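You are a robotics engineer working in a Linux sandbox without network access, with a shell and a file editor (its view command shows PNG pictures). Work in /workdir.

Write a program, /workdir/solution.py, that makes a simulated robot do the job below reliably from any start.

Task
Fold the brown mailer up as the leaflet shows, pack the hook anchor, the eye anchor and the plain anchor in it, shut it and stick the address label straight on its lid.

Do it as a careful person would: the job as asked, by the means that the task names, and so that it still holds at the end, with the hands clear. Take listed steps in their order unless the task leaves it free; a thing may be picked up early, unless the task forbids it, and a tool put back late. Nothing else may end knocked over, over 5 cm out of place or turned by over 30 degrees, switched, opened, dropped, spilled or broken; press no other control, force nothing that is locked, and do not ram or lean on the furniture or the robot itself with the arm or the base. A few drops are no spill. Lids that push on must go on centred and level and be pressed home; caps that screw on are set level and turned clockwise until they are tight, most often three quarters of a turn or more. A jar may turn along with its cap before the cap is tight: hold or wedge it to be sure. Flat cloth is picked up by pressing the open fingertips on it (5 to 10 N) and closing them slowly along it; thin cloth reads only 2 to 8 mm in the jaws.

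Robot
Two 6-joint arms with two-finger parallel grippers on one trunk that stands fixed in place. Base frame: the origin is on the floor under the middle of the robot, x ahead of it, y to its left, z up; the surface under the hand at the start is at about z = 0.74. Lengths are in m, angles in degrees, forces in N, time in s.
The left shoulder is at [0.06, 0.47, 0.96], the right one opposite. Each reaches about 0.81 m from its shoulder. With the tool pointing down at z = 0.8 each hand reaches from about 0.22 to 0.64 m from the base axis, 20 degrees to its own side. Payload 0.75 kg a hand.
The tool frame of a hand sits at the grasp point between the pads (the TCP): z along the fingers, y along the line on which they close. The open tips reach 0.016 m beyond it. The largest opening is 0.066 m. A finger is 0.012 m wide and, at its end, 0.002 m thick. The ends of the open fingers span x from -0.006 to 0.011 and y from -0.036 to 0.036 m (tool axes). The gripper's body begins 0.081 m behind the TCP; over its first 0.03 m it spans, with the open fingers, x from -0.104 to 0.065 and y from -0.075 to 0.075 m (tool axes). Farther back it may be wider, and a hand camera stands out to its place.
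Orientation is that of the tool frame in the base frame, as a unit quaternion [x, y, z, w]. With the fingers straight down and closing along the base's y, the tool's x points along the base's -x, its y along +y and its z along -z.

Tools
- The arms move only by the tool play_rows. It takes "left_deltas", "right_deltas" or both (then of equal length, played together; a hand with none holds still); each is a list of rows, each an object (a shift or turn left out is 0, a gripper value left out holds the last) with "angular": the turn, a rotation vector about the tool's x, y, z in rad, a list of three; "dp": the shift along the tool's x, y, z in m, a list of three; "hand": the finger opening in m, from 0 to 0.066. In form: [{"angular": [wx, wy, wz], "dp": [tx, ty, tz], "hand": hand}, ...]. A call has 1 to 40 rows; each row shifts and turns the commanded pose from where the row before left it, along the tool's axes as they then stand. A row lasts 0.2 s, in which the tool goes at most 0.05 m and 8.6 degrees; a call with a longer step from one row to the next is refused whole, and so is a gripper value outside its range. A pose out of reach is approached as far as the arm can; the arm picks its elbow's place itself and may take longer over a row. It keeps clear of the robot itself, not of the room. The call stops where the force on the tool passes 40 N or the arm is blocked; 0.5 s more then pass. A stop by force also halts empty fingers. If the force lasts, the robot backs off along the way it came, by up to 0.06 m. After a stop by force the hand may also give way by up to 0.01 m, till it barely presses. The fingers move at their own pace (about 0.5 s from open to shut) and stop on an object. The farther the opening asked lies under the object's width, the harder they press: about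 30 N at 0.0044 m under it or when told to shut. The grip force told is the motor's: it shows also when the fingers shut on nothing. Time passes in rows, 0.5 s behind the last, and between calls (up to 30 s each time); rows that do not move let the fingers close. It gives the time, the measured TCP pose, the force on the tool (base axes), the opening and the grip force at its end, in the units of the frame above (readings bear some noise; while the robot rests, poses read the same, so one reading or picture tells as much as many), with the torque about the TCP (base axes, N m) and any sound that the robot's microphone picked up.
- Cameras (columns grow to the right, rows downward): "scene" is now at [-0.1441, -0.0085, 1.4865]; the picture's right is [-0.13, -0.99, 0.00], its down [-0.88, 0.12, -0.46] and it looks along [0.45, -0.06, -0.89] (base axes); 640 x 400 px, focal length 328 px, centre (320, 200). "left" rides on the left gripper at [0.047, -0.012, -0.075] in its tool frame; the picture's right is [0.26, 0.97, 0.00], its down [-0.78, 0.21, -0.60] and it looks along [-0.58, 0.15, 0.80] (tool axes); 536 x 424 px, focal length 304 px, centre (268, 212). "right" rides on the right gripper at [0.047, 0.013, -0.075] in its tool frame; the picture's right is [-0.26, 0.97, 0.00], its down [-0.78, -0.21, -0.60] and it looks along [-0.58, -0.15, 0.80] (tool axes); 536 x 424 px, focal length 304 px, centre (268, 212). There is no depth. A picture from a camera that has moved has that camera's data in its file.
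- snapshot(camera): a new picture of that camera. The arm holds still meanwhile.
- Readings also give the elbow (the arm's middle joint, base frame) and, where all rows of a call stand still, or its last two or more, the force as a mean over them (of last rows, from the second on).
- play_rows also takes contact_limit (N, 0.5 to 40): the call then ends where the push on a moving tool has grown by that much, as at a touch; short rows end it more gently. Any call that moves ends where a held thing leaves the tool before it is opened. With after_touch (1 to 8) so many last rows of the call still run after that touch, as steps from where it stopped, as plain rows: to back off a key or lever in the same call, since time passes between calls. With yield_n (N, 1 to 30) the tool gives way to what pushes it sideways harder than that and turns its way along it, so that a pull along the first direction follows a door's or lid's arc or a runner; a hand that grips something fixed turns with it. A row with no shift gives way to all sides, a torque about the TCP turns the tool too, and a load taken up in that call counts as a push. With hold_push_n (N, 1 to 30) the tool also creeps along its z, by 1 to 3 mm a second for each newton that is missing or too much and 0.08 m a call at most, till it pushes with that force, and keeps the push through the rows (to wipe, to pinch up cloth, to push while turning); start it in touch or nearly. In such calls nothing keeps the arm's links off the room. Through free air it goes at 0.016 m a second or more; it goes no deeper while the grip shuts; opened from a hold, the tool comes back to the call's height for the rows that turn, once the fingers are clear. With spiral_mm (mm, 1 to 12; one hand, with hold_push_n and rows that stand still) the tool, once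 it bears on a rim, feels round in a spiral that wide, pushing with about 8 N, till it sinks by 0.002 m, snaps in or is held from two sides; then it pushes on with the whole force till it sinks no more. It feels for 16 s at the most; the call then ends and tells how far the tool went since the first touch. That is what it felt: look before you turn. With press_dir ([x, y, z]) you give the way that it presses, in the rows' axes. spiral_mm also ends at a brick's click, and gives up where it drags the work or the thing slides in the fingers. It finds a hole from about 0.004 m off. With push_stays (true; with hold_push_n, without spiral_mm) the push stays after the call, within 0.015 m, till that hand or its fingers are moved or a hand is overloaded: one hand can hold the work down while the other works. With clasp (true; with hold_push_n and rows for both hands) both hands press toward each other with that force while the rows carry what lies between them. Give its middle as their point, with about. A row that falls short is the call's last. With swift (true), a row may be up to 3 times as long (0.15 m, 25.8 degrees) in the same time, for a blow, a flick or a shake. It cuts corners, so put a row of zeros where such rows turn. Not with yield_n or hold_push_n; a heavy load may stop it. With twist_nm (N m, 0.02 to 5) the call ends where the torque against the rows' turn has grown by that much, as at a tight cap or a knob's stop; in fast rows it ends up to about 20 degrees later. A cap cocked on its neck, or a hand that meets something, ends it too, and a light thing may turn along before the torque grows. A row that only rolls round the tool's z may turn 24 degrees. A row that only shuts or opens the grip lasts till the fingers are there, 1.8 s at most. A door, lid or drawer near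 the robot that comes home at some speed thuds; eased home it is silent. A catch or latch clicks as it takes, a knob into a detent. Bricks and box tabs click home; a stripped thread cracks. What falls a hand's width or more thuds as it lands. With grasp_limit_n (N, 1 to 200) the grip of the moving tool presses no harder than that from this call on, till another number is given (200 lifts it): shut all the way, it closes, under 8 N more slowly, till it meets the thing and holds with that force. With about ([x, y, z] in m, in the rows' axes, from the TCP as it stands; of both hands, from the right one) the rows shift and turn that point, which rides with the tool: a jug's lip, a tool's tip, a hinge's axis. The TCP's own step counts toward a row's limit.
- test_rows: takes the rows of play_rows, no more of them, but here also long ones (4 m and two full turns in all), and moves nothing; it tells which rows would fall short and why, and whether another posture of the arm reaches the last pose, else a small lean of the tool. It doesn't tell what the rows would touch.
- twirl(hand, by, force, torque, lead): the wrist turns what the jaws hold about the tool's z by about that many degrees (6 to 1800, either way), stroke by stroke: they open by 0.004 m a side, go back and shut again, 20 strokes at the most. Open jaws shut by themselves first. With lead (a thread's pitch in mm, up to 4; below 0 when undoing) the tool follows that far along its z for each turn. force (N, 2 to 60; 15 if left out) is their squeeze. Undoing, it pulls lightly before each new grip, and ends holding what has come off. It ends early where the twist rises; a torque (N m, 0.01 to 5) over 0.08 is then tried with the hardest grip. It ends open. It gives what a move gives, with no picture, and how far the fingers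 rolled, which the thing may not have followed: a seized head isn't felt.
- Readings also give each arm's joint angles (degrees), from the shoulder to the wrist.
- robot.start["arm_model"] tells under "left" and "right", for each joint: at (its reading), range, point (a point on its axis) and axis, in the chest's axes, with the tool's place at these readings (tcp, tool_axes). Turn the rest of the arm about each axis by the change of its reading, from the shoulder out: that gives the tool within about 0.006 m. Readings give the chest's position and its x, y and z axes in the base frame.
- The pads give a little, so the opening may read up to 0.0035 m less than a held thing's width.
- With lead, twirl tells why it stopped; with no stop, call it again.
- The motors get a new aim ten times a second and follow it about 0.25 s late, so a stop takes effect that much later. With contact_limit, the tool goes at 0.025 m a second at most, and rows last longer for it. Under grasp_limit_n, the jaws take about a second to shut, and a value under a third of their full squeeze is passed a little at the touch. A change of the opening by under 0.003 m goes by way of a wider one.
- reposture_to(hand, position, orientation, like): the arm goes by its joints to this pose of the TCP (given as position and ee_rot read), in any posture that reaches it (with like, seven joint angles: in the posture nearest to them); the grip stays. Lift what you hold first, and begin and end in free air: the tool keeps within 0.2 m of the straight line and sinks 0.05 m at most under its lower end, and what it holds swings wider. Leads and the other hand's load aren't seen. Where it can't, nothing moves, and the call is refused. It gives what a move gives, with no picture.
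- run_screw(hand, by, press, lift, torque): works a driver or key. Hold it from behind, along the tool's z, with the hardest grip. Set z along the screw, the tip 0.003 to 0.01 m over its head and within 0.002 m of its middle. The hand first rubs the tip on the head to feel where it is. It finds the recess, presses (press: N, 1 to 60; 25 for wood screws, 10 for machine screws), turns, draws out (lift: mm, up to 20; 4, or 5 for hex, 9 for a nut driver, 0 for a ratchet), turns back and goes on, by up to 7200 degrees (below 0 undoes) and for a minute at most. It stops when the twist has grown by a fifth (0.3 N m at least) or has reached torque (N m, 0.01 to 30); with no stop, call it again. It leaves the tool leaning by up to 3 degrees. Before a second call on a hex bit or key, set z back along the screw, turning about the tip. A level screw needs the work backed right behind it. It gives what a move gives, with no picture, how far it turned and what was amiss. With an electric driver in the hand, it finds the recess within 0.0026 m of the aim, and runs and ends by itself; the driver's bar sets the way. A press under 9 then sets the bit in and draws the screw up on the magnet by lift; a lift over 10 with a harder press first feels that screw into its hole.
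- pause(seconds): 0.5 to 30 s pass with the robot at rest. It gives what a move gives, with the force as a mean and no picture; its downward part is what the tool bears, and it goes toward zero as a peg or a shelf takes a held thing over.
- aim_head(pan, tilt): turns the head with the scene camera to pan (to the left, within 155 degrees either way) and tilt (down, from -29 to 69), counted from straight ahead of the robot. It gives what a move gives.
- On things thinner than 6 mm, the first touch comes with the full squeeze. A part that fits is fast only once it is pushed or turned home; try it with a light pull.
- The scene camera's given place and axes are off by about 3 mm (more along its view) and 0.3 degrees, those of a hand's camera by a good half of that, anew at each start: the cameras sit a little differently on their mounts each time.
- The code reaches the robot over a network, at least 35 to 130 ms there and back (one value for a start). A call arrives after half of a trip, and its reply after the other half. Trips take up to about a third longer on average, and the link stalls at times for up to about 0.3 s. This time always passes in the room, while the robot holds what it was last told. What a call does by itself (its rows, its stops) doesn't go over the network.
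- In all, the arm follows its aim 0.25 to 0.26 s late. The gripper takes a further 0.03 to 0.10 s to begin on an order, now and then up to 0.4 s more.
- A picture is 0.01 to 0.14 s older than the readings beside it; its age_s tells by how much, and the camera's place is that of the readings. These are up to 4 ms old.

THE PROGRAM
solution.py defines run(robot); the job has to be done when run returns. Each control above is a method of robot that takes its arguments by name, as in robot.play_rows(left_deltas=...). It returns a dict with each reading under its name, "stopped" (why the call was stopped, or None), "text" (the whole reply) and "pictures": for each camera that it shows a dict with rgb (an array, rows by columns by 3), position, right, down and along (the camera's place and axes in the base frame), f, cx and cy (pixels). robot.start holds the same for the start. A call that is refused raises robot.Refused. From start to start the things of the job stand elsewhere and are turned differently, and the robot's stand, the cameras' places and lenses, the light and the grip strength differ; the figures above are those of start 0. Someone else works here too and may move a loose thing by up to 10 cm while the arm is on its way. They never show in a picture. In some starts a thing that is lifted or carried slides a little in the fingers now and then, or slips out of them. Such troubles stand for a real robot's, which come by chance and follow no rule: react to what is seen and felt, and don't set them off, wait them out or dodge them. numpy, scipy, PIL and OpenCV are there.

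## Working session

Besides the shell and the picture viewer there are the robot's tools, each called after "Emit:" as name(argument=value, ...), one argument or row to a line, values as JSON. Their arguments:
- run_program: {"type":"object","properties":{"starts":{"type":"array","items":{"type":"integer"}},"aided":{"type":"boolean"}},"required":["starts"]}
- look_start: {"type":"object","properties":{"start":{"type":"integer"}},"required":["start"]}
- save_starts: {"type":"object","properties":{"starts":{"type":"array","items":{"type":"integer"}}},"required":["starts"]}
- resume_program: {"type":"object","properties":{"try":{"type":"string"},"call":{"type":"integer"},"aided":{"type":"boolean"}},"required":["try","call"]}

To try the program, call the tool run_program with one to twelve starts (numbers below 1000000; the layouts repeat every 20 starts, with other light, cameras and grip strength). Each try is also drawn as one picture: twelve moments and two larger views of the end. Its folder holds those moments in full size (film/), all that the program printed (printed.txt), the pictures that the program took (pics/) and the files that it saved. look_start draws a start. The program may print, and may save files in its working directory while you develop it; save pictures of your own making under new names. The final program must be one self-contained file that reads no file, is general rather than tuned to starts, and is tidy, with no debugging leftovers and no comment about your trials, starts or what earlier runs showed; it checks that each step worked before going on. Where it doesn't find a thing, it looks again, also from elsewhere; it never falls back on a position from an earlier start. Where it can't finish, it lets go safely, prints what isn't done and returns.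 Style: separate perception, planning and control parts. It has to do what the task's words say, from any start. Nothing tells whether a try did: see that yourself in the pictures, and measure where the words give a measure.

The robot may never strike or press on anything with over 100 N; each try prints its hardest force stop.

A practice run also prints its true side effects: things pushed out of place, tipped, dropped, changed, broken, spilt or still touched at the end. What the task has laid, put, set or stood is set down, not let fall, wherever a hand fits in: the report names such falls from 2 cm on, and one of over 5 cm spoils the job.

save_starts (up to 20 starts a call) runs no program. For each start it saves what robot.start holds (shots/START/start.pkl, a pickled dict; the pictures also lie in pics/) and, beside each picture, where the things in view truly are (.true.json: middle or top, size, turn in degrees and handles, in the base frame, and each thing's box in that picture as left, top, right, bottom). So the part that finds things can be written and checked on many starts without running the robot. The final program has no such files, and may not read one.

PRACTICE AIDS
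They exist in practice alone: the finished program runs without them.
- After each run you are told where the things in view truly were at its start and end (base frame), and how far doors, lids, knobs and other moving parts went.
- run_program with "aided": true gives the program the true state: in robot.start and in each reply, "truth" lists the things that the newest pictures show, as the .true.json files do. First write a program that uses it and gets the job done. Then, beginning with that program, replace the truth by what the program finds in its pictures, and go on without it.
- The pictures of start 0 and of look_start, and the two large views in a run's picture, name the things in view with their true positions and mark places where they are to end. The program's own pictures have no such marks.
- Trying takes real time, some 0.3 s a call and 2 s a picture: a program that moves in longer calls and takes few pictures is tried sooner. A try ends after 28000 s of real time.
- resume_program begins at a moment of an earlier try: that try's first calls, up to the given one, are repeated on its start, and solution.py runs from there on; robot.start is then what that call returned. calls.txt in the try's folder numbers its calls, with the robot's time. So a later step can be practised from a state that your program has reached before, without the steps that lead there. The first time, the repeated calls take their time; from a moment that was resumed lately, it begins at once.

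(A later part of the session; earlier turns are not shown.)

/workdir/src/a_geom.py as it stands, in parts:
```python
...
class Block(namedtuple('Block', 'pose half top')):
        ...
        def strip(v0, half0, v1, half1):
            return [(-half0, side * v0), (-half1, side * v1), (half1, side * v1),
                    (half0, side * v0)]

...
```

```bash
cd /workdir; cp -r src old/src_070; for d in runs/070*; do echo -n "${d: -3} "; python3 - $d <<'E'
import re,sys
L=open(sys.argv[1]+'/trace.txt').read().strip().split('\n'); l=L[-1]
print(l.split('|')[0].strip().replace('~',''))
E
done; grep -h "Trying" runs/070*/printed.txt | sort | uniq -c; for s in 420 429; do echo == $s; grep -v '^ *$' runs/070_start$s/printed.txt | sed -n '/## .* shut the lid/,/## .* stick/p' | cut -c1-160; done
```

```text
420 F=86 B=91 Lid=91 T=88 lfe=90 rfe=90 lbe=90 rbe=90 Lo=90 Ro=90 Lt=92 Rt=81 Li=87 Ri=98 lw=99 rw=99
421 F=86 B=91 Lid=91 T=88 lfe=90 rfe=90 lbe=90 rbe=90 Lo=90 Ro=90 Lt=88 Rt=80 Li=91 Ri=100 lw=99 rw=99
422 F=86 B=91 Lid=91 T=88 lfe=90 rfe=90 lbe=90 rbe=90 Lo=90 Ro=90 Lt=93 Rt=86 Li=86 Ri=94 lw=99 rw=99
424 F=85 B=90 Lid=92 T=88 lfe=90 rfe=90 lbe=90 rbe=90 Lo=90 Ro=90 Lt=87 Rt=90 Li=92 Ri=89 lw=98 rw=98
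426 F=86 B=91 Lid=91 T=88 lfe=90 rfe=90 lbe=90 rbe=90 Lo=90 Ro=90 Lt=83 Rt=86 Li=96 Ri=93 lw=98 rw=99
427 F=85 B=91 Lid=91 T=88 lfe=90 rfe=90 lbe=90 rbe=90 Lo=90 Ro=90 Lt=80 Rt=86 Li=99 Ri=94 lw=95 rw=95
428 F=86 B=91 Lid=91 T=88 lfe=90 rfe=90 lbe=90 rbe=90 Lo=90 Ro=90 Lt=84 Rt=90 Li=95 Ri=89 lw=98 rw=98
429 F=84 B=89 Lid=93 T=86 lfe=90 rfe=90 lbe=90 rbe=90 Lo=90 Ro=90 Lt=79 Rt=76 Li=100 Ri=103 lw=98 rw=98
430 F=87 B=91 Lid=91 T=88 lfe=90 rfe=90 lbe=90 rbe=90 Lo=90 Ro=90 Lt=85 Rt=89 Li=94 Ri=90 lw=98 rw=98
433 F=86 B=91 Lid=91 T=88 lfe=90 rfe=90 lbe=90 rbe=90 Lo=90 Ro=90 Lt=91 Rt=85 Li=88 Ri=94 lw=98 rw=98
434 F=86 B=91 Lid=91 T=88 lfe=90 rfe=90 lbe=90 rbe=90 Lo=90 Ro=90 Lt=91 Rt=93 Li=88 Ri=86 lw=99 rw=99
436 F=86 B=91 Lid=91 T=88 lfe=90 rfe=90 lbe=90 rbe=90 Lo=90 Ro=90 Lt=81 Rt=85 Li=98 Ri=94 lw=99 rw=99
      1 Trying to fold the ears in on the right: the mailer does not look as expected.
      2 Trying to pack the plain anchor: the anchor has slipped.
      3 Trying to shut the lid: the lid sprang back.
== 420
## 342 shut the lid t=966
344 search ok 0.85/90 err(3.4,-3.8,1.4,-0.5) at(386,-21,-1) Lt86/93 Rt86/81 lw104/99 1s
345   hover shut_lid:2407 l(-17,93,151) e(-1.7,0.4,-0.9) F(-8,6,0) w65.8 F=86 B=86 Lid=-1 T=62
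346 left ok 0.67/86 err(2.1,-3.0,1.4,-0.8) at(386,-21,-1) Lt86/93 Li94/86
348   work shut_lid:2407 l(-13,95,62) e(2.5,2.9,0.1) F(-4,0,15) w0.0 F=86 T=62 box(-2,3,1) tilt0
349   hover shut_lid:2409 r(43,-150,225) e(-6.8,0.4,0.0) F(-9,-5,-2) w65.8 F=86 B=86 Lid=-1 T=62
350 right ok 0.78/105 err(3.8,-4.7,1.4,-0.6) at(386,-21,-1) Lt86/93 Li94/86
352   work shut_lid:2409 r(-13,-11,98) e(0.2,4.4,3.4) F(4,5,4) w50.8 F=86 Lid=44 T=116 box(-4,5,1) tilt0
353   hover shut_lid:2409 r(-13,-11,98) e(0.2,4.5,3.2) F(4,9,3) w50.8 F=86 B=86~ Lid=44 T=116
  !! 354 stopped in row 3 (right hand): the held thing left the tool; the commanded pose is now the measured one []
355   work shut_lid:2409 r(-19,-13,85) e(-1.6,2.3,0.8) F(1,4,4) w50.0 F=86 Lid=56 T=116 box(-4,5,1) tilt0
356   work shut_lid:2409 r(-21,-13,79) e(1.2,2.0,3.5) F(1,1,6) w50.7 F=86 Lid=60 T=115 box(-4,5,1) tilt0
357   work shut_lid:2409 r(-27,-12,85) e(5.9,2.7,6.4) F(-5,-6,4) w53.8 F=86 Lid=62 T=98 box(-4,5,1) tilt0
358   work shut_lid:2412 r(-38,-15,65) e(6.2,0.3,3.7) F(-2,-1,9) w66.1 F=86 Lid=83 T=51 box(-4,5,1) tilt0
362   hover shut_lid:2416 r(-19,-193,153) e(1.4,-3.2,2.8) F(7,3,-2) w65.9 F=86~ B=91~ Lid=50 T=56
363 right ok 0.76/106 err(3.5,-3.9,1.3,-0.3) at(385,-24,0) Lid49/50 T56/56 Lt86/93 Rt86/81 Li94/86
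Trying to shut the lid: the lid sprang back.
373 search ok 0.87/70 err(3.4,-2.9,1.3,-0.1) at(385,-24,0) Rt86/81 1s
374   hover shut_lid:2407 l(-16,94,150) e(-0.5,1.3,-1.4) F(-7,6,1) w66.1 F=86 B=91 Lid=50 T=56
375 left ok 0.66/125 err(2.6,-3.0,1.3,-0.5) at(385,-24,0) B92/91 Lt86/93 Rt86/81 Li94/86
377   work shut_lid:2407 l(-14,97,61) e(1.4,4.9,-0.5) F(1,-2,14) w0.0 F=86 T=56 box(-3,3,0) tilt0
378   hover shut_lid:2409 r(49,-150,223) e(-1.4,0.5,-1.7) F(-9,-6,-3) w65.9 F=86 B=91 Lid=50 T=56
379 right ok 0.82/82 err(3.1,-4.5,1.3,-0.2) at(385,-24,0) Lt86/93 Rt86/81 Li94/86
380   near shut_lid:2409 r(-43,-22,139) e(-2.7,-1.3,-4.2) F(0,-1,2) w50.1
381   work shut_lid:2409 r(-23,-11,93) e(-8.9,4.4,-1.4) F(3,8,-1) w51.0 F=86 Lid=63 T=106 box(-3,5,0) tilt0
382   hover shut_lid:2409 r(-13,-17,94) e(0.6,-2.3,-1.1) F(1,5,-3) w50.8 F=86 B=91~ Lid=63 T=100
383   work shut_lid:2409 r(-15,-16,84) e(3.1,-1.4,0.1) F(5,7,-2) w50.8 F=86 Lid=69 T=100 box(8,6,6) tilt0
384   work shut_lid:2409 r(-17,-14,80) e(5.6,0.8,4.4) F(1,-0,4) w50.7 F=86 Lid=71 T=99 box(8,6,6) tilt0
385   work shut_lid:2409 r(-22,-17,83) e(10.8,-1.9,4.4) F(-6,-8,1) w50.4 F=86 Lid=71 T=99 box(8,6,6) tilt0
386   work shut_lid:2412 r(-37,-22,58) e(7.6,-7.4,-3.5) F(-3,-4,3) w66.0 F=86 Lid=91 T=88 box(8,7,6) tilt0
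390   hover shut_lid:2416 r(-14,-194,153) e(6.2,-4.5,2.6) F(7,5,-2) w66.0 F=86 B=91 Lid=91 T=88
391 right ok 0.76/100 err(4.6,-2.4,1.2,-0.0) at(396,-23,6) Lid90/91 Lt86/92 Rt86/81 Li94/87
## 391 stick the label on t=1080
== 429
## 354 shut the lid t=972
356 search ok 0.87/63 err(-7.7,-1.7,3.4,-0.9) at(406,-24,-1) Rt86/76 Ri94/103 1s
357   hover shut_lid:2407 l(-19,90,151) e(-3.9,-2.4,-0.8) F(-6,5,2) w65.7 F=84 B=84 Lid=-1 T=61
358 left ok 0.65/101 err(-9.0,-1.9,3.4,-0.7) at(406,-24,-1) Lt86/79 Li94/100
360   work shut_lid:2407 l(-13,101,58) e(1.8,8.7,-3.1) F(-2,1,11) w0.0 F=84 T=61 box(9,2,1) tilt0
361   hover shut_lid:2409 r(46,-149,223) e(-4.3,0.7,-2.3) F(-8,-5,-3) w66.2 F=84 B=84 Lid=-1 T=61
362 right ok 0.81/108 err(-10.2,-2.3,3.4,-0.0) at(406,-24,-1) Lt86/79 Li94/100
364   work shut_lid:2409 r(-12,-11,100) e(1.4,3.5,5.0) F(5,6,2) w50.6 F=84 Lid=40 T=115 box(10,2,0) tilt0
365   hover shut_lid:2409 r(-13,-12,98) e(0.3,3.1,3.3) F(5,8,3) w51.1 F=84 B=84~ Lid=41 T=115
366   work shut_lid:2409 r(-20,-12,86) e(-1.9,2.7,1.5) F(3,7,2) w51.2 F=84 Lid=52 T=113 box(10,2,0) tilt0
367   work shut_lid:2409 r(-24,-13,75) e(-1.6,2.4,-0.1) F(-0,1,7) w51.5 F=84 Lid=61 T=110 box(10,2,0) tilt0
368   work shut_lid:2409 r(-28,-13,81) e(4.2,2.2,2.8) F(-5,-3,4) w50.4 F=84 Lid=63 T=98 box(9,1,0) tilt0
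369   work shut_lid:2412 r(-42,-17,61) e(3.1,-1.9,-0.1) F(1,3,10) w66.0 F=84 Lid=84 T=45 box(8,0,0) tilt0
373   hover shut_lid:2416 r(-21,-194,146) e(-0.8,-3.7,-4.2) F(7,6,-3) w65.5 F=84~ B=91~ Lid=51 T=54
374 right ok 0.80/102 err(-8.8,-2.3,3.4,0.6) at(404,-29,-2) Lid51/51 T54/54 Lt86/79 Rt86/76 Li94/100
Trying to shut the lid: the lid sprang back.
382 search ok 0.83/48 err(-7.6,-1.9,3.4,-0.6) at(404,-29,-2) Rt86/76 Ri94/103 1s
383   hover shut_lid:2407 l(-16,95,153) e(-1.3,2.2,1.2) F(-8,6,0) w65.7 F=84 B=91 Lid=51 T=54
384 left ok 0.70/127 err(-8.6,-1.0,3.3,0.0) at(404,-29,-2) B92/91 Lt86/79 Rt86/76 Li94/100 Ri94/103
386   work shut_lid:2407 l(-15,95,62) e(0.3,2.4,0.4) F(-3,-2,13) w0.1 F=84 T=54 box(9,1,-0) tilt1
387   hover shut_lid:2409 r(50,-152,223) e(0.4,-2.0,-2.2) F(-9,-6,-1) w65.5 F=84 B=91 Lid=51 T=54
388 right ok 0.84/80 err(-8.1,-0.1,3.3,0.2) at(403,-28,-2) Lt86/79 Rt86/76 Li94/100 Ri94/103
390   work shut_lid:2409 r(-25,-11,95) e(-11.1,4.2,0.1) F(2,6,2) w51.3 F=84 Lid=63 T=92 box(9,1,-0) tilt0
391   hover shut_lid:2409 r(-16,-13,96) e(-2.6,2.0,1.3) F(-3,2,1) w50.9 F=84 B=90 Lid=64 T=90
392   work shut_lid:2409 r(-19,-11,88) e(-1.4,4.2,3.9) F(-1,4,5) w50.9 F=84 Lid=66 T=90 box(17,3,5) tilt0
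393   work shut_lid:2409 r(-23,-8,82) e(-0.7,7.0,7.0) F(-3,0,12) w50.5 F=84 Lid=67 T=89 box(17,3,5) tilt0
394   work shut_lid:2409 r(-22,-17,79) e(10.7,-2.3,0.6) F(-7,-8,2) w50.1 F=84 Lid=71 T=80 box(17,3,5) tilt0
395   work shut_lid:2412 r(-32,-21,62) e(12.3,-5.6,0.4) F(-2,-2,10) w65.7 F=84 Lid=87 T=38 box(17,3,5) tilt0
399   hover shut_lid:2416 r(-12,-198,149) e(8.0,-7.7,-1.4) F(6,5,-3) w65.7 F=84~ B=89 Lid=47 T=53
400 right ok 0.79/106 err(-7.7,-0.6,3.3,-0.2) at(409,-33,6) Lid46/47 T54/53 Lt86/79 Rt86/76 Li94/100 Ri94/103
Trying to shut the lid: the lid sprang back.
408 search ok 0.82/41 err(-7.4,0.0,3.3,-1.7) at(409,-33,6) Rt86/76 Ri94/103 1s
409   hover shut_lid:2407 l(-13,94,151) e(1.9,1.1,-1.0) F(-6,7,0) w66.2 F=84 B=89 Lid=47 T=53
410 left ok 0.66/127 err(-7.7,0.3,3.2,-0.7) at(409,-33,6) B89/89 Lt86/79 Rt86/76 Li94/100
412   work shut_lid:2407 l(-12,95,63) e(3.0,3.0,1.1) F(-1,-3,12) w0.1 F=84 T=53 box(8,-0,1) tilt0
413   hover shut_lid:2409 r(50,-151,224) e(0.1,-1.3,-0.6) F(-10,-4,-3) w65.7 F=84 B=89 Lid=47 T=53
414 right ok 0.81/74 err(-7.8,-0.6,3.2,0.1) at(409,-32,6) Lt86/79 Rt86/76 Li94/100
416   work shut_lid:2409 r(-21,-11,91) e(-7.0,4.3,-3.7) F(5,7,-2) w50.4 F=84 Lid=63 T=105 box(8,1,-0) tilt0
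417   hover shut_lid:2409 r(-19,-11,92) e(-5.7,4.3,-2.3) F(2,10,-2) w50.7 F=84 B=89~ Lid=62 T=106
418   work shut_lid:2409 r(-13,-17,85) e(4.2,-2.5,1.3) F(6,6,-3) w50.1 F=84 Lid=68 T=95 box(20,2,7) tilt0
419   work shut_lid:2409 r(-16,-18,78) e(6.2,-2.7,2.9) F(6,6,-3) w50.0 F=84 Lid=70 T=95 box(20,2,7) tilt0
420   work shut_lid:2409 r(-21,-21,82) e(11.8,-5.5,3.9) F(-8,-6,1) w49.8 F=84 Lid=70 T=95 box(20,2,7) tilt0
421   work shut_lid:2412 r(-34,-25,59) e(10.7,-10.0,-2.4) F(0,1,5) w65.7 F=84 Lid=90 T=88 box(20,2,7) tilt0
425   hover shut_lid:2416 r(-14,-199,153) e(5.9,-8.6,2.5) F(8,4,-2) w65.7 F=84 B=88 Lid=91 T=87
426 right ok 0.85/103 err(-7.4,1.6,3.2,0.1) at(421,-29,13) B88/88 Lid91/91 Lt86/79 Rt86/76 Li94/100
## 426 stick the label on t=1134
```

View /workdir/runs/070_start429/film.png

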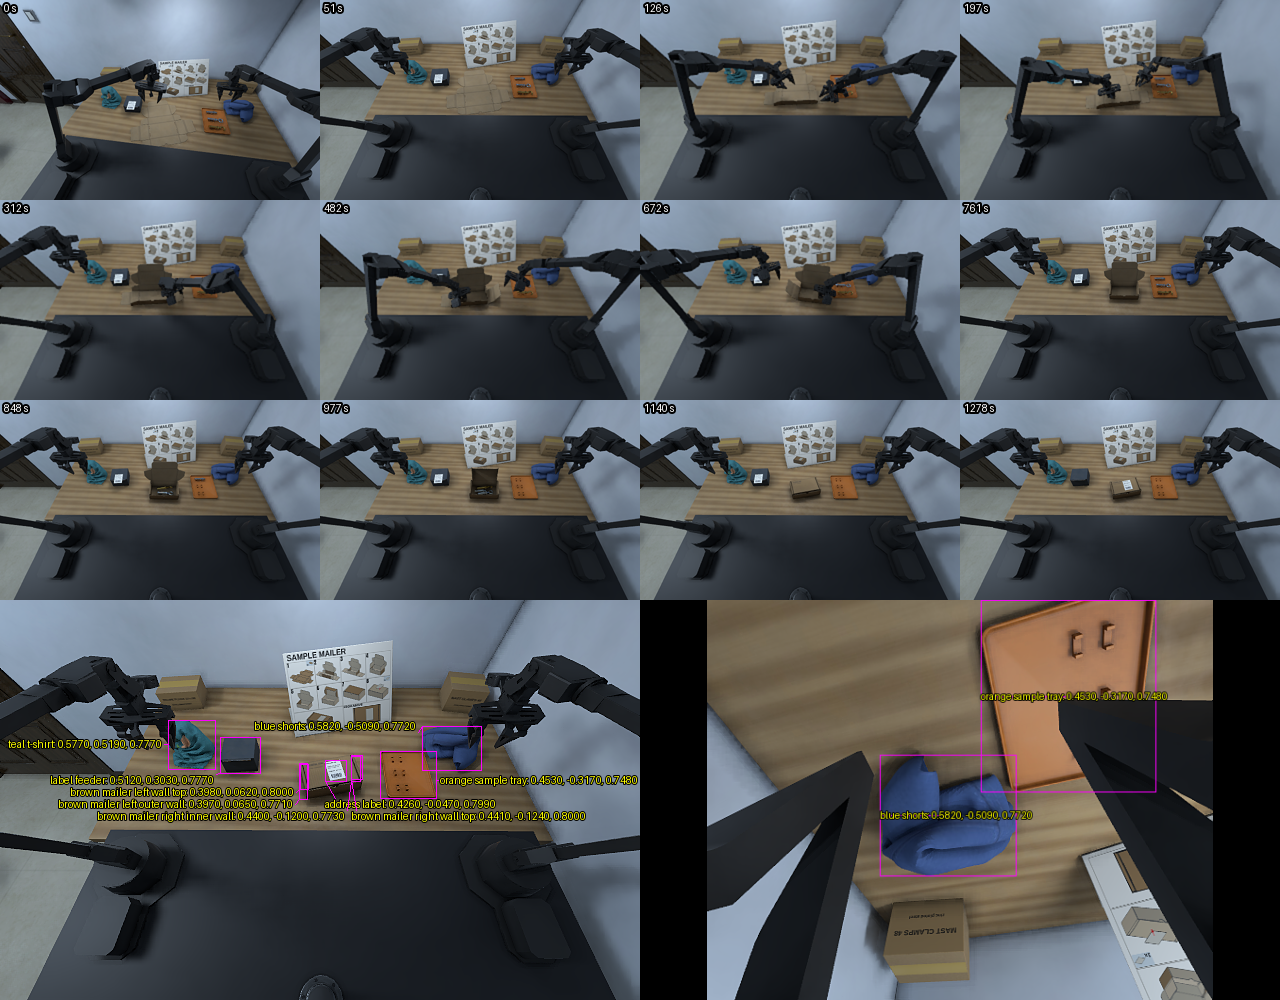

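```bash
cd /workdir; wc -l src/*; cat mk.sh; cat src/c_plan.py
```

```text
   319 src/a_geom.py
   524 src/b_percept.py
   128 src/b_things.py
    93 src/b_watch.py
   231 src/c_control.py
   637 src/c_plan.py
   107 src/d_hands.py
   493 src/e_job.py
   188 src/z_dev.py
  2720 total
#!/bin/bash
# usage: mk.sh "RESUME" "UNTIL"   |   mk.sh final
cd /workdir
cat src/a_geom.py src/b_percept.py src/b_things.py src/b_watch.py src/c_plan.py src/c_control.py src/d_hands.py src/e_job.py > solution.py
if [ "$1" != final ]; then cat src/z_dev.py >> solution.py; echo "RESUME=${1:-None}; UNTIL=${2:-None}; $3" >> solution.py; fi
python3 -m py_compile solution.py && wc -l solution.py


# ======================================================================================
# Planning: the hands' manoeuvres
# ======================================================================================

# A way point of the fingertips' midpoint; what is left out stays as it was. Speed is in
# mm a row, and force is what the tips are to exert there.
Way = namedtuple('Way', 'p R gap speed force', defaults=(None,) * 5)

# A manoeuvre of one hand, with the sign of its wrist's bend: the ways to where it looks,
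# from there close to the work, of the work itself and away from it.
Plan = namedtuple('Plan', 'side wrist hover near work leave', defaults=((),) * 3)

OPEN = 66.0
LET_UP = Way(force=0 * Z)


def still(rows):
    return [Way()] * rows


def backed(pose, distance):
    """Where the fingertips are when drawn back along the fingers."""
    return pose.p - distance * pose.R[:, 2]


def outward(side, tilt, roll, azimuth=0):
    """A hand that leans out to its own side, or by the azimuth toward the robot."""
    away = cos(azimuth) * side * V - sin(azimuth) * U
    return turn(np.cross(Z, away), tilt) @ turn(Z, side * roll) @ tool(Z, side * U)


def astride(side, tilt, pitch=0):
    """A hand that closes across a side wall, with its housing away from the lid."""
    return turn(V, pitch) @ tool(lean(side * V, tilt), -V)


def plan_park(side):
    """Out of the scene camera's view, in the base frame."""
    return Plan(side, 1, [Way(vec(330, side * 420, 1000), tool(Z, V), OPEN, force=0 * Z)])


def plan_views(side):
    """Looks at the flat blank from three ways, by which the arm's joints are gauged."""
    views = (((-10, 130, 110), (0, 0.25, 1), V), ((10, 120, 70), (0.25, 0.7, 1), side * U),
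             ((45, 130, 85), (0, 0.5, 1), V))
    flip = vec(1, side, 1)
    return [Plan(side, 1, [Way(flip * p, tool(flip * back, closing), OPEN)]) for p, back, closing in views]


def plan_inspections(side):
    """Looks at one side of the mailer from several ways."""
    return [Plan(side, 1, [Way(vec(u, side * v, z), outward(side, tilt, 0), OPEN)])
            for u, v, z, tilt in ((0, 175, 140, 20), (20, 200, 220, 30), (-30, 210, 130, 5))]


def plan_hold(side, u, v, tilt, closing=-V, height=CARD, force=18):
    """Holds the card down with the shut fingertips."""
    def above(lift, **more):
        return Way(vec(u, v, height + lift), **more)

    return Plan(side, 1, [above(92, R=tool(lean(side * V, tilt), closing), gap=OPEN)],
                [above(67, gap=0), above(17)], [above(2, speed=5), Way(force=-force * Z)],
                [LET_UP, above(67, speed=20), above(92, gap=OPEN)])


def plan_side_hold(side):
    """The other hand holds the base down while a side is worked on."""
    return {RIGHT: plan_hold(LEFT, -13, 42, 25), LEFT: plan_hold(RIGHT, -13, -35, 20)}[side]


def plan_nip(side, u, edge, angle, closing, tilt):
    """Bends up a flat edge: one fingertip stands on the card, the other presses on its rim."""
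    out, heel, start = side * V, vec(u, side * (edge - 61), CARD), -2.6

    def way(bend, span, height=0, **more):
        R = turn(np.cross(out, Z), bend)
        return Way(heel + R @ out * span / 2 + height * Z, R @ tool(lean(-U, tilt), closing), **more)

    return Plan(
        side, 1, [way(start, OPEN, 70, gap=OPEN), way(start, OPEN, 18)], [way(start, OPEN, 8)],
        [way(start, OPEN, 1, speed=3), Way(force=-15 * Z), way(start, 61, gap=52), *still(3),
         *[way(bend, 60.5) for bend in steps(start, angle, 3)], *still(20)],
        [Way(gap=OPEN), Way(), LET_UP, way(angle, 70, 22, speed=8), way(angle / 2, 62, 75)])


def plan_ear_nip(end):
    return plan_nip(RIGHT, EAR_U * end, 148, 28, V, 10 if end == BACK else 0)


def plan_side_nip(side):
    return plan_nip(side, -6, INNER_END, 38, -V, 10)


# A wall's angle, its ear's, and the slant of the hand on the ear, while the wall is raised.
WALL_STATIONS = {
    FRONT: [(15, 45, 15), (30, 44, 25), (50, 32, 35), (70, 20, 45), (90, -4, 55), (110, -20, 55),
            (130, -28, 55), (156, -28, 55)],
    BACK: [(20, 42, 35), (35, 30, 35), (50, 18, 35), (70, 5, 35), (90, 0, 35), (110, -5, 35),
           (130, -15, 35), (145, -23, 35), (161, -33, 35)]}
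WALL_PUSH = {FRONT: 0, BACK: 5}     # what it takes to swing a wall all the way over
WALL_WAIT = {FRONT: 6, BACK: 20}    # seconds for which it is held there
EAR_U, EAR_DEPTH = 80, 23           # where an ear is pinched: along it, and from its crease


def ear_grip(end, wall, ear, slant):
    place = folded(('ear', end, RIGHT), {WALLS[end]: wall, ('ear', end, RIGHT): ear})
    return place @ Pose(vec(end * EAR_U, -EAR_V - EAR_DEPTH, CARD / 2),
                        tool(end * sin(slant) * U - cos(slant) * V, Z))


def plan_ear_scoop(end, bend=12):
    """Slips a finger under a wall's bent-up right ear, lifts the ear and pinches it."""
    first, gap, low = WALL_STATIONS[end][0], 36, 26 * sin(min(bend, 15))
    R = ear_grip(end, first[0] + (5 if end == BACK else 0), 45, first[2]).R

    def way(angle, radius, height=0, **more):
        finger = turn(-U, angle) @ vec(0, -radius, height) + vec(end * EAR_U, -EAR_V, CARD / 2)
        return Way(finger + R[:, 1] * gap / 2, R, **more)

    return Plan(
        RIGHT, -end, [way(0, 65, 90, gap=gap), way(0, 65, 16)], [way(0, 65, low + 2)],
        [way(0, 62, low, speed=3), way(0, 48, low, speed=3),
         *[way(*station, -1.5, speed=6) for station in ((15, 45), (30, 38), (45, EAR_DEPTH + 1))],
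         Way(ear_grip(end, 0, 48, 0).p, gap=4, speed=4), Way(*ear_grip(end, *first), 0, 4), *still(2)])


def plan_ear_pinch(end, wall, ear):
    """Pinches the right ear of a wall that is already part of the way up."""
    grip = ear_grip(end, wall, ear, np.interp(wall, (45, 70), (70, 45)))
    return Plan(RIGHT, -end, [Way(backed(grip, 60) + 30 * Z, grip.R, OPEN), Way(backed(grip, 55))],
                [Way(backed(grip, 35), gap=36)], [Way(grip.p, speed=8), Way(gap=0), *still(2)])


def plan_wall(end, start=15):
    """Swings a wall by its pinched ear so far over that it springs back to upright."""
    slant = WALL_STATIONS[end][-1][2]
    push = WALL_PUSH[end] * turn(V, -end * 150) @ Z
    ways = [Way(*ear_grip(end, *station), speed=4, force=push * (station[0] > 120))
            for station in WALL_STATIONS[end] if station[0] > min(start + 10, 80)]
    back = [Way(*ear_grip(end, wall, ear, slant), speed=6) for wall, ear in ((130, -20), (110, -10), (90, 0))]
    return Plan(RIGHT, -end, [ways[0]._replace(gap=0)], ways[:2], ways[2:],
                [LET_UP, Way(gap=14), Way(), *back, Way(gap=30), Way(), Way(backed(back[-1], 50), speed=10)])


def plan_ear(end, side):
    """Sweeps an ear into the box with the shut fingers, far enough for it to stay across."""
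    angles = (-15, 30, 60, 90, 125, 150)
    table = {FRONT: ((5, 0, -5, -10, -10, -10), (40, 40, 40, 38, 35, 35), (24, 13, 6, 5, 6, 6)),
             BACK: ((0, 0, 10, 10, 20, 25), (45, 45, 45, 45, 50, 50), (22, 11, 7, 5, 3, 4))}[end]

    def way(angle, speed):
        azimuth, tilt, behind = (np.interp(angle, angles, row) for row in table)
        swung = turn(Z, side * end * angle) @ vec(end * behind, side * 44, 16)
        return Way(vec(end * WALL_U, side * EAR_V, 0) + swung, outward(side, tilt, -60, azimuth),
                   speed=speed)

    start, out = way(-18, 9), side * V
    back = [way(angle, 15) for angle in (125, 100, 75, 60)]
    return Plan(
        side, -1, [Way(start.p + 30 * out + 80 * Z, start.R, 0), Way(start.p + 30 * out + 25 * Z)],
        [Way(start.p + 12 * out + 8 * Z), Way(start.p)],
        [way(angle, 9) for angle in (0, 15, 30, 45, 60, 75, 90, 108, 125, 138, 150)],
        back + [Way(back[-1].p + 35 * out + 40 * Z), *plan_ear_view(side).hover])


def plan_ear_view(side):
    return Plan(side, -1, [Way(vec(0, side * 190, 90), outward(side, 43, -60), OPEN)])


def plan_erect(side):
    """Pushes both walls upright from behind, so that their ears sink below the side's top."""
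    def way(u, v, z, speed=None):
        return Way(vec(u, side * v, z), speed=speed)

    return Plan(
        side, -1, [Way(vec(-85, side * 170, 110), outward(side, 45, -60), 0)], [],
        [way(-88, 125, 65), way(-85, 86, 40, 15), way(-62, 86, 40, 4), Way(), way(-78, 90, 42, 8),
         way(-80, 165, 90), way(0, 195, 125), way(135, 175, 115), way(125, 118, 110),
         way(56, 118, 112, 8), Way(), way(90, 125, 112, 8), way(90, 190, 120)])


GRIP_U = -8             # where along a side wall it is handled


def finger_way(side, v, z, R, gap, speed=None, inner=False):
    """The way that puts the outer, or the inner, fingertip at a place across a side."""
    return Way(vec(GRIP_U, side * v, z) + (-1 if inner else 1) * side * R[:, 1] * gap / 2, R, gap, speed)


def plan_side_scoop(side):
    """Slips a finger under a side's bent-up end and stands the whole side up."""
    R = astride(side, 33)

    def way(angle, radius, speed):
        return finger_way(side, SIDE_V + radius * cos(angle) + 1.5 * sin(angle),
                          1.5 + radius * sin(angle) - 1.5 * cos(angle), R, OPEN, speed)

    return Plan(
        side, -1, [finger_way(side, 230, z, R, OPEN) for z in (70, 25)],
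        [finger_way(side, 228, 4, R, OPEN, 10)],
        [finger_way(side, 208, 4, R, OPEN, 4), way(8, 108, 6), way(15, 108, 6),
         *[way(angle, 106, 10) for angle in (25, 35, 45, 55, 65, 75, 83, 90)], *still(20)],
        [way(75, 106, 15), way(60, 106, 15), way(45, 106, 15), way(42, 135, 15)])


def plan_side_roll(side, outer=39, top=0, inner=15):
    """Rolls a side, which stands at these angles, over the ears and down inside."""
    def way(v, z, tilt, gap, speed=6):
        R = outward(side, tilt, np.interp(v, (110, 190), (-90, -70)))
        return finger_way(side, v, z, R, gap, speed, inner=True)

    def behind(angle):
        """A finger behind the inner panel, or behind the outer one if the side is curled."""
        places = fold({('outer', side): angle, ('top', side): top, ('inner', side): inner})
        if top + inner > 60:
            _, v, z = places['outer', side](vec(0, side * (SIDE_V + 44), -1))
            return finger_way(side, side * v, z, outward(side, 36, -58), OPEN, 8)
        _, v, z = places['inner', side](vec(0, side * (INNER_V + 38), -4))
        return way(side * v, z, 25, 52, 10)

    # The inner fingertip's place, the hand's tilt and the gap, by how far the side is curled.
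    curling = {20: (83, 98, 25, 52), 45: (68, 88, 25, 52), 60: (58, 76, 25, 54), 90: (50, 62, 25, 57),
               110: (51, 45, 21, 54), 135: (55, 28, 16, 50), 145: (62, 19, 12, 43), 160: (76, 22, 8, 28),
               175: (89, 30, 5, 12)}
    start = behind(outer - 12)
    return Plan(
        side, 1, [way(190, 140, 15, OPEN, 20), way(200, 110, 20, OPEN, 20)],
        [start._replace(p=start.p + 40 * Z + 28 * side * V, speed=20), start],
        [*map(behind, steps(outer - 12, 90, 12)),
         *[way(*station) for curl, station in curling.items() if curl > min(top + inner, 80)],
         Way(vec(GRIP_U, side * 95, 30), astride(side, 5), 0), *still(2)],
        [way(76, 35, 8, 34)._replace(force=0 * Z), way(48, 50, 21, OPEN, 10), way(45, 95, 25, OPEN, 10),
         *plan_inspections(side)[0].hover])


def plan_side_lock(side, force):
    """Pinches a rolled side and rocks the hand, which wipes the tabs down into their slots."""
    return Plan(
        side, 1, [Way(vec(GRIP_U, side * 95, 33), astride(side, 6), 13, 6)], [],
        [Way(gap=0), *still(3), Way(force=-force * Z), Way(R=astride(side, 0)), Way(R=astride(side, -7)),
         Way()],
        [Way(gap=14, force=0 * Z), Way(R=astride(side, 0), gap=26),
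         Way(vec(GRIP_U, side * 95, 90), speed=15), *plan_inspections(side)[0].hover])


def plan_seat(side):
    """Presses a rolled side wall down on its top."""
    return Plan(side, 1, [Way(vec(GRIP_U, side * 95, 90), astride(side, 8), OPEN)],
                [Way(vec(GRIP_U, side * 92, 70), astride(side, 5), 3), Way()],
                [Way(vec(GRIP_U, side * 91, 61), speed=4), Way(force=-26 * Z), Way()],
                [LET_UP, Way(vec(GRIP_U, side * 95, 110))])


def plan_carry(side, path):
    """Pinches a rolled side wall and slides the mailer through poses in its own frame."""
    grip = Pose(vec(GRIP_U, side * 95, 34), astride(side, 0))
    return Plan(side, 1, [Way(grip.p + 56 * Z, grip.R, OPEN)],
                [Way(grip.p + 36 * Z, gap=26), Way(grip.p, speed=15)],
                [Way(gap=0), *still(2), *[Way(*pose @ grip, speed=12) for pose in path], Way()],
                [Way(gap=26), Way(), Way(path[-1](grip.p + 56 * Z), speed=15)])


def plan_drag(side, press, path):
    """Presses on the card at a pose and slides the mailer through poses in its own frame."""
    points = [pose(press.p) for pose in [WORLD, *path]]
    ways = [Way(b, speed=8, force=-7 * Z + 3.5 * at_most(b - a, 1)) for a, b in zip(points, points[1:])]
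    return Plan(side, 1, [Way(press.p + 90 * Z, press.R, OPEN)],
                [Way(press.p + 60 * Z, gap=0), Way(press.p + 12 * Z)],
                [Way(press.p, speed=4), Way(force=-7 * Z), *ways, Way(), Way(force=-7 * Z)],
                [LET_UP, Way(points[-1] + 90 * Z, speed=20)])


def plan_pick(R, height, along=0):
    """Grips an anchor, in its own frame, whose axis lies at this height."""
    grip, back = vec(along, 0, max(height - 6, 3.5)), -R[:, 2]
    return Plan(RIGHT, 1, [Way(vec(30, 0, 100) + 30 * R[:, 0], R, OPEN)],
                [Way(grip + 35 * back, gap=36), Way(grip + 14 * back, speed=10)],
                [Way(gap=36), Way(grip, speed=4), Way(gap=0), *still(2)],
                [Way(grip + 20 * Z, speed=8), Way(grip + 80 * Z)])


# Where each anchor's middle is laid (toward the lid, and toward its head), and how far the
# hand leans from the lid for it.
BERTHS = {'hook': (29, 8, 26), 'eye': (-12, 8, 2), 'plain': (8, -25, 15)}


def plan_put(anchor, closing, head):
    """Lays an anchor in the box, with its head toward the side `head`."""
    u, v, tilt = BERTHS[anchor.name]
    R, p = tool(lean(-U, tilt), closing), vec(u, head * (v + GRIP - anchor.length / 2), 8)
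    back = -R[:, 2]
    return Plan(RIGHT, 1, [Way(vec(-25, -260, 90), R), Way(vec(-25, -170, 90)), Way(p + 85 * back),
                           Way(p + 30 * back, speed=15)],
                [Way(p + 10 * back, speed=8)], [Way(p, speed=3), Way()],
< truncated lines 314-321 >
...)], [Way(grip + 20 * Z)], [Way(grip, speed=4), Way()],
                [Way(gap=36), Way(), Way(grip - 60 * R[:, 2], speed=10)])


def plan_peek():
    """Looks down into the open mailer."""
    return Plan(RIGHT, 1, [Way(vec(-25, -170, 150), tool(lean(-U, 10), -V), OPEN), Way(vec(-10, -12, 150))],
                leave=[Way(vec(-25, -200, 150))])


def lid_angles(tilt, wings=0, flap=0):
    """Crease angles with the lid tilted from upright toward shut."""
    back = np.interp(tilt, (-30, -6, 5), (60, 84, 90))
    return {'back': back, 'lid': tilt + 90 - back, 'flap': flap,
            ('wing', LEFT): wings, ('wing', RIGHT): wings}


def plan_wing_bend(side, tilt):
    """Pinches a wing of the lid and bends it in; the two hands take turns at going far."""
    def grip(angle):
        return folded(('wing', side), lid_angles(tilt, angle)) @ Pose(
            vec(LID_U + 72, side * (WING_V + 28), CARD / 2), tool(cos(25) * U + sin(25) * side * V, -side * Z))

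    angles = {LEFT: (20, 45, 50, 50, 50, 50, 85, 116, 116, 85, 58),
              RIGHT: (20, 50, 85, 116, 116, 85, 58, 58, 58, 58, 58)}[side]
    start = grip(0)
    return Plan(side, 1, [Way(backed(start, 60) + 20 * side * V, start.R, OPEN)],
                [Way(backed(start, 40), gap=40), Way(start.p, speed=15)],
                [Way(gap=0), *still(2), Way(force=-6 * Z), *[Way(*grip(a), speed=5) for a in angles]],
                [Way(gap=30, force=0 * Z), Way(), Way(backed(grip(58), 50), speed=15),
                 Way(vec(20, side * 200, 220), outward(side, 30, 0))])


def plan_flap(tilt):
    """Pinches the tuck flap and bends it, but no more than leaves it the spring that holds
    the lid shut."""
    def grip(angle):
        return folded('flap', lid_angles(tilt, 0, angle)) @ Pose(
            vec(FLAP_U + 24, -40, CARD / 2), tool(cos(25) * U - sin(25) * V, Z))

    start = grip(0)
    return Plan(RIGHT, 1, [Way(vec(40, -130, 240), start.R, OPEN), Way(backed(start, 42))],
                [Way(start.p, gap=40, speed=15)],
                [Way(gap=0), *still(2), Way(force=-7 * Z),
                 *[Way(*grip(a), speed=5) for a in steps(0, 108, 15)], *still(20)],
                [*[Way(*grip(a), speed=8) for a in (90, 75, 58)], Way(gap=30, force=0 * Z), Way(),
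                 Way(backed(grip(58), 45), speed=15), Way(backed(grip(58), 45) - 150 * V)])


def plan_wing_squeeze(side, tilt):
    """Squeezes a bent wing flat against the lid, so that it springs back to just past square."""
    def way(angle):
        places = fold(lid_angles(tilt, angle))
        point = places['lid'].inv(places['wing', side](vec(LID_U + 56, side * (WING_V + 34), -1)))
        gap = point[2] + np.interp(angle, (110, 150), (13, 2))
        hand = Pose(point - gap / 2 * Z, tool(cos(62) * U + sin(62) * side * V, -side * Z))
        return Way(*places['lid'] @ hand, gap, 5)

    start = way(55)
    return Plan(side, 1, [Way(vec(40, side * 180, 200), outward(side, 40, 0), OPEN),
                          Way(backed(start, 45), start.R)],
                [Way(backed(start, 15), gap=start.gap, speed=10)],
                [*map(way, (55, 65, 80, 95, 110, 130, 150, 165)), Way(gap=4), *still(15)],
                [*map(way, (150, 130, 110, 90)), Way(backed(way(90), 40), speed=15),
                 Way(vec(20, side * 210, 200), outward(side, 30, 0))])


LID_TOP = 59.5
TUCK = 117                      # how far the flap is bent in to pass inside the front wall
CAGE_GAP, CAGE_RADIUS = 50, 36  # the fingers' gap meanwhile, and one's place from the crease


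def plan_steady():
    """Holds the mailer by its left wall, clear of the lid's way."""
    return plan_hold(LEFT, -15, 92.5, 38, V, LID_TOP, 12)


def over_lid(pitch):
    """A hand that closes along the lid, and leans toward the front by pitch."""
    return turn(V, -pitch) @ tool(lean(-V, 18), -U)


def cage(tilt, flap):
    """One fingertip leads the flap; the other keeps just behind the lid."""
    R = over_lid(np.interp(tilt, (25, 42, 62, 68), (-4, 4, 21, 25)))
    point = folded('flap', lid_angles(tilt, 0, flap))(vec(FLAP_U + CAGE_RADIUS, -15, 0))
    return Way(point - R[:, 1] * (CAGE_GAP / 2 + 1), R, CAGE_GAP, 5)


def on_lid(tilt, pitch=0, gap=OPEN):
    """The rear fingertip lies on the lid."""
    point = folded('lid', lid_angles(tilt))(vec(FLAP_U - 42, -15, 0))
    return Way(point + over_lid(pitch)[:, 1] * (gap / 2 + 1), over_lid(pitch), gap, 4)


def plan_lower(tilt, flap):
    """Swings the lid most of the way down, and bends the flap in meanwhile."""
    start, *bend = [cage(np.interp(angle, (flap, 106), (tilt, 42)), angle)
                    for angle in (flap, *steps(flap, 106, 10))]
    return Plan(RIGHT, 1, [Way(vec(50, -150, 225), over_lid(0), OPEN)],
                [start._replace(p=backed(start, 20), speed=25)],
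                [start, *bend, cage(48, TUCK - 3), cage(54, TUCK)])


def plan_tuck():
    """Leads the flap of the lowered lid in behind the front wall."""
    return Plan(RIGHT, 1, [cage(54, TUCK)], [],
                [cage(62, TUCK), cage(68, TUCK - 5), on_lid(72, 8, CAGE_GAP)])


def plan_press():
    """Presses the tucked lid home."""
    end = on_lid(90)
    return Plan(RIGHT, 1, [Way(vec(-20, -190, 150), end.R, OPEN)], [Way(end.p + 45 * Z)],
                [on_lid(76), on_lid(82), end, Way(force=-10 * Z), Way()],
                [LET_UP, Way(end.p + 15 * Z, speed=4), Way(end.p + 50 * Z), Way(vec(-20, -190, 150))])


LABEL_SPOT = planar(0, -20)
LABEL_DIP, LABEL_AHEAD = 37, 27     # how a peeled label hangs, and its middle from the fingertips
SHOWN = vec(-14, -20, 125)          # where the fingertips hold it to be looked at


def dipping(angle):
    """A hand that points along x and down, and closes from above and below."""
    return tool(sin(angle) * Z - cos(angle) * U, -Z)


def plan_peel():
    """Pinches the label's free end, in the label's frame, and peels it up off the feeder."""
    return Plan(LEFT, -1, [Way(vec(-44, 0, 90), dipping(33), OPEN), Way(vec(-48, 0, 30))],
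                [Way(vec(-43, 0, 16), gap=30, speed=10), Way(vec(-42, 0, 0), speed=8)],
                [Way(vec(-29, 0, 0), speed=5), Way(gap=0), *still(2)],
                [Way(vec(x, 0, z), speed=5) for x, z in ((-30, 12), (-36, 28), (-46, 48), (-60, 70))])


def plan_unpeel():
    """Lays the label back on its feeder."""
    peel = plan_peel()
    return Plan(LEFT, -1, [Way(peel.leave[-1].p + 15 * Z, dipping(33))], peel.leave[::-1], peel.work[:1],
                [Way(gap=30), Way(), Way(vec(-55, 0, 5), speed=5), Way(vec(-60, 0, 70))])


def plan_show():
    """The left hand holds the label over the lid, and the right hand's camera looks at it."""
    return (Plan(LEFT, -1, [Way(SHOWN + vec(0, 170, 15), dipping(32)), Way(SHOWN)]),
            Plan(RIGHT, 1, [Way(vec(35, -55, 175), outward(RIGHT, 12, 0), OPEN)]))


def plan_lay(held):
    """Lays the label on the lid far end first; `held` is how it lies off in the fingers."""
    site = LABEL_SPOT @ held.inv
    R = site.R @ dipping(32)
    path = [site(vec(u, 0, z)) for u, z in ((-14, 110), (-14, 99), (-20, 88), (-24, 77), (-26, 67))]
    end = path[-1] - 4 * R[:, 1]
    return Plan(LEFT, -1, [Way(path[0] + 12 * Z, R)], [Way(path[0], speed=6)],
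                [Way(p, speed=3) for p in path[1:]],
                [Way(end, gap=8), Way(), Way(end - 15 * site.R[:, 0], speed=3),
                 Way(end - 28 * site.R[:, 0] + 8 * Z, speed=3), Way(vec(-45, 60, 140)), Way(vec(-30, 200, 160))])


def dab(u, force):
    return [LET_UP, Way(vec(u, 0, LID_TOP + 6), speed=10), Way(vec(u, 0, LID_TOP), speed=4),
            Way(force=-force * Z), Way()]


def lifted(u):
    return [LET_UP, Way(vec(u, 0, LID_TOP + 7), speed=7)]


def placed(ways, site):
    return [way if way.p is None else way._replace(p=site(way.p)) for way in ways]


def plan_tack():
    """Presses the laid part of the label on, and holds it while the other hand lets go."""
    parts = ([Way(vec(35, -50, 120), outward(RIGHT, 38, 0, -15), 0)], [Way(vec(25, 0, 75), speed=15)],
             dab(25, 8) + lifted(25) + dab(2, 10), lifted(2) + [Way(vec(10, -20, 100))])
    return Plan(RIGHT, 1, *[placed(ways, LABEL_SPOT) for ways in parts])


def plan_smooth(site):
    """Presses the label on all over, from its far end."""
    work = []
    for gap in (10, 38):
        for u in steps(44, -35, 10):
            work += [Way(gap=gap), *dab(u, 11), *lifted(u)]
    parts = [Way(vec(35, 0, 100), astride(RIGHT, 0), 10)], [Way(vec(35, 0, 70), speed=15)], work
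    return Plan(RIGHT, 1, *[placed(ways, site) for ways in parts], [Way(site(vec(-35, 0, 110)))])


# ======================================================================================
# Planning: where on the table the mailer is worked on
# ======================================================================================

JOINT_MARGIN = vec(3, 4, 18, 7, 6, 7)


def stations(plan):
    """The fingertips' poses, gaps and forces along a plan."""
    last, result = Way(gap=0, force=0 * Z), []
    for way in (*plan.hover, *plan.near, *plan.work, *plan.leave):
        last = Way(*(old if new is None else new for old, new in zip(last, way)))
        if way.p is not None or way.R is not None or way.force is not None:
            result.append((Pose(last.p, last.R), last.gap, last.force))
    return result


def poses_of(plan, frame=WORLD):
    return [frame @ pose for pose, _, _ in stations(plan)]


def reachable(side, wrist, poses, margin=JOINT_MARGIN):
    q = postures(side, poses[0]).get(wrist)
    return allowed(q, margin) and follow(side, q, poses, margin) is not None


def within_reach(plan, frame, slack=0):
    """Whether the arm can follow a plan, and is never told to push into its own stand."""
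    if not reachable(plan.side, plan.wrist, poses_of(plan, frame), JOINT_MARGIN - slack):
        return False
    for pose, gap, force in stations(plan):
        q = postures(plan.side, frame @ pose)[plan.wrist]
        command = forward(plan.side, q + give(plan.side, q, frame.R @ force))
        if MOUNTING_PLATE.distance(command(hand_points(gap))).min() < 5 - 2 * slack:
            return False
    return True


def swept(plans):
    """Points that the hands pass through."""
    return np.vstack([pose(hand_points(gap)) for plan in plans for pose, gap, _ in stations(plan)])


def card_points(angles):
    places = fold(angles)
    return np.vstack([places[name](np.linspace(a, b, 2 + int(np.linalg.norm(b - a) / 15)))
                      for name in NAMES for a, b, _ in MARKS[name]])


def clearance(points, obstacles):
    return min(obstacle.distance(points).min() for obstacle in obstacles)


def choose_site(here, wish, angles, plans, obstacles, tolerance):
    """A place near the wished one with room and reach for the plans; None if here will do."""
    card, hands = card_points(angles), swept(plans)
    hands = hands[(hands[:, 2] < 105) & (np.linalg.norm(hands[:, :2], axis=1) > 110)]
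    hands = np.vstack([np.unique(np.round(hands / 3) * 3, axis=0), 0 * Z])

    def detour(site):
        return np.sum(np.r_[(site.p - wish.p)[:2] / (30, 45), wrap(site.yaw - wish.yaw) / 10] ** 2)

    def crowding(site):
        room = min(clearance(site(card), obstacles),
                   clearance(site(hands), [*obstacles, MOUNTING_PLATE]))
        return (max(16 - room, 0) / 4) ** 2

    def fits(site, slack=0):
        return all(within_reach(plan, site, slack) for plan in plans)

    best, least = None, 30
    if fits(here, min(tolerance / 3, 2.5)):
        least = crowding(here) + detour(here) / 2 - tolerance
    sites = [on_table(wish.p[0] + x, wish.p[1] + y, wish.yaw + yaw) for x in range(-48, 49, 12)
             for y in range(-72, 73, 12) for yaw in range(-20, 21, 5)]
    for site in sorted(sites, key=detour):
        if detour(site) >= least:
            break
        cost = detour(site) + crowding(site)
        if cost < least and fits(site):
            best, least = site, cost
    return best


def choose_route(start, goal, angles, obstacles):
    """Poses by which the mailer slides to the goal: straight, or by a place to turn at."""
    card = card_points(angles)
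    middle = planar(*(card.min(0) + card.max(0))[:2] * 0.3)

    def route(*via):
        poses = [pose @ middle for pose in (start, *via, goal)]
        return [pose @ middle.inv for pose in in_steps(poses, 25, 6)]

    def room(poses):
        return min(clearance(pose(card), obstacles) for pose in poses)

    enough = min(room([start, goal]) - 2, 8)
    if room(route()) >= enough:
        return route()
    pivots = [goal.p + vec(x, y, 0) for x in range(-30, 61, 30) for y in range(-90, 61, 30)]
    routes = [route(Pose(p, start.R), Pose(p, goal.R)) for p in pivots]
    return max(routes, key=lambda poses: min(room(poses), enough) - 0.1 * len(poses))


def choose_presses(route, obstacles):
    """Where the hands press the flat blank to drag it, and how much of a route they can go."""
    spots = [vec(u, side * v, CARD) for side in HAND for u, v in (
        (0, 135), (0, 190), (-82, 120), (82, 120), (-85, 40), (85, 40), (170, 40), (175, 110))]
    upright, hand = tool(Z, V), hand_points(0)

    def fine(side, p):
        return (275 < p[0] < 520 and clearance(Pose(p, upright)(hand), obstacles) > 0
                and allowed(postures(side, Pose(p, upright)).get(1), JOINT_MARGIN))

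    tracks = [np.array([pose(spot) for pose in route]) for spot in spots]
    fines = {side: np.array([[fine(side, p) for p in track] for track in tracks]) for side in HAND}
    options = []
    for a, b in product(range(len(spots)), repeat=2):
        good = fines[LEFT][a] & fines[RIGHT][b] & ((tracks[a] - tracks[b])[:, 1] > 185)
        count, span = np.cumprod(good).sum(), np.linalg.norm(spots[a] - spots[b])
        if span > 230:
            options.append((count, -abs(span - 280), a, b))
    count, _, a, b = max(options)
    R = route[0].R.T @ upright
    return {LEFT: Pose(spots[a], R), RIGHT: Pose(spots[b], R)}, route[:count]


def choose_packing(anchor, place, height, mailer, angles):
    """The plans to pick an anchor from its place and to lay it in the mailer, or None."""
    card = mailer(card_points(angles))
    card = card[card[:, 2] > TABLE + 30]
    inward = np.sign(place.R[:, 1] @ (shoulder(RIGHT) - place.p)) * V
    options = []
    for tilt, closing, turned in product((0, 12, 24), (V, -V), (-U, U)):
        R = tool(lean(inward, tilt), closing)
        pick = plan_pick(R, height)
        put = plan_put(anchor, turned, np.sign(V @ tool(Z, turned) @ R.T @ U))
        hand, entry = place(swept([pick])), poses_of(put, mailer)[0]
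        room = min(cdist(hand, card).min(), MOUNTING_PLATE.distance(hand).min() + 15)
        spin = np.degrees(np.linalg.norm(rotvec((place.R @ R).T @ entry.R)))
        if reachable(RIGHT, 1, poses_of(pick, place) + poses_of(put, mailer)):
            options.append((max(35 - room, 0) + tilt / 3 + spin / 30, len(options), (pick, put)))
    return min(options)[2] if options else None
```

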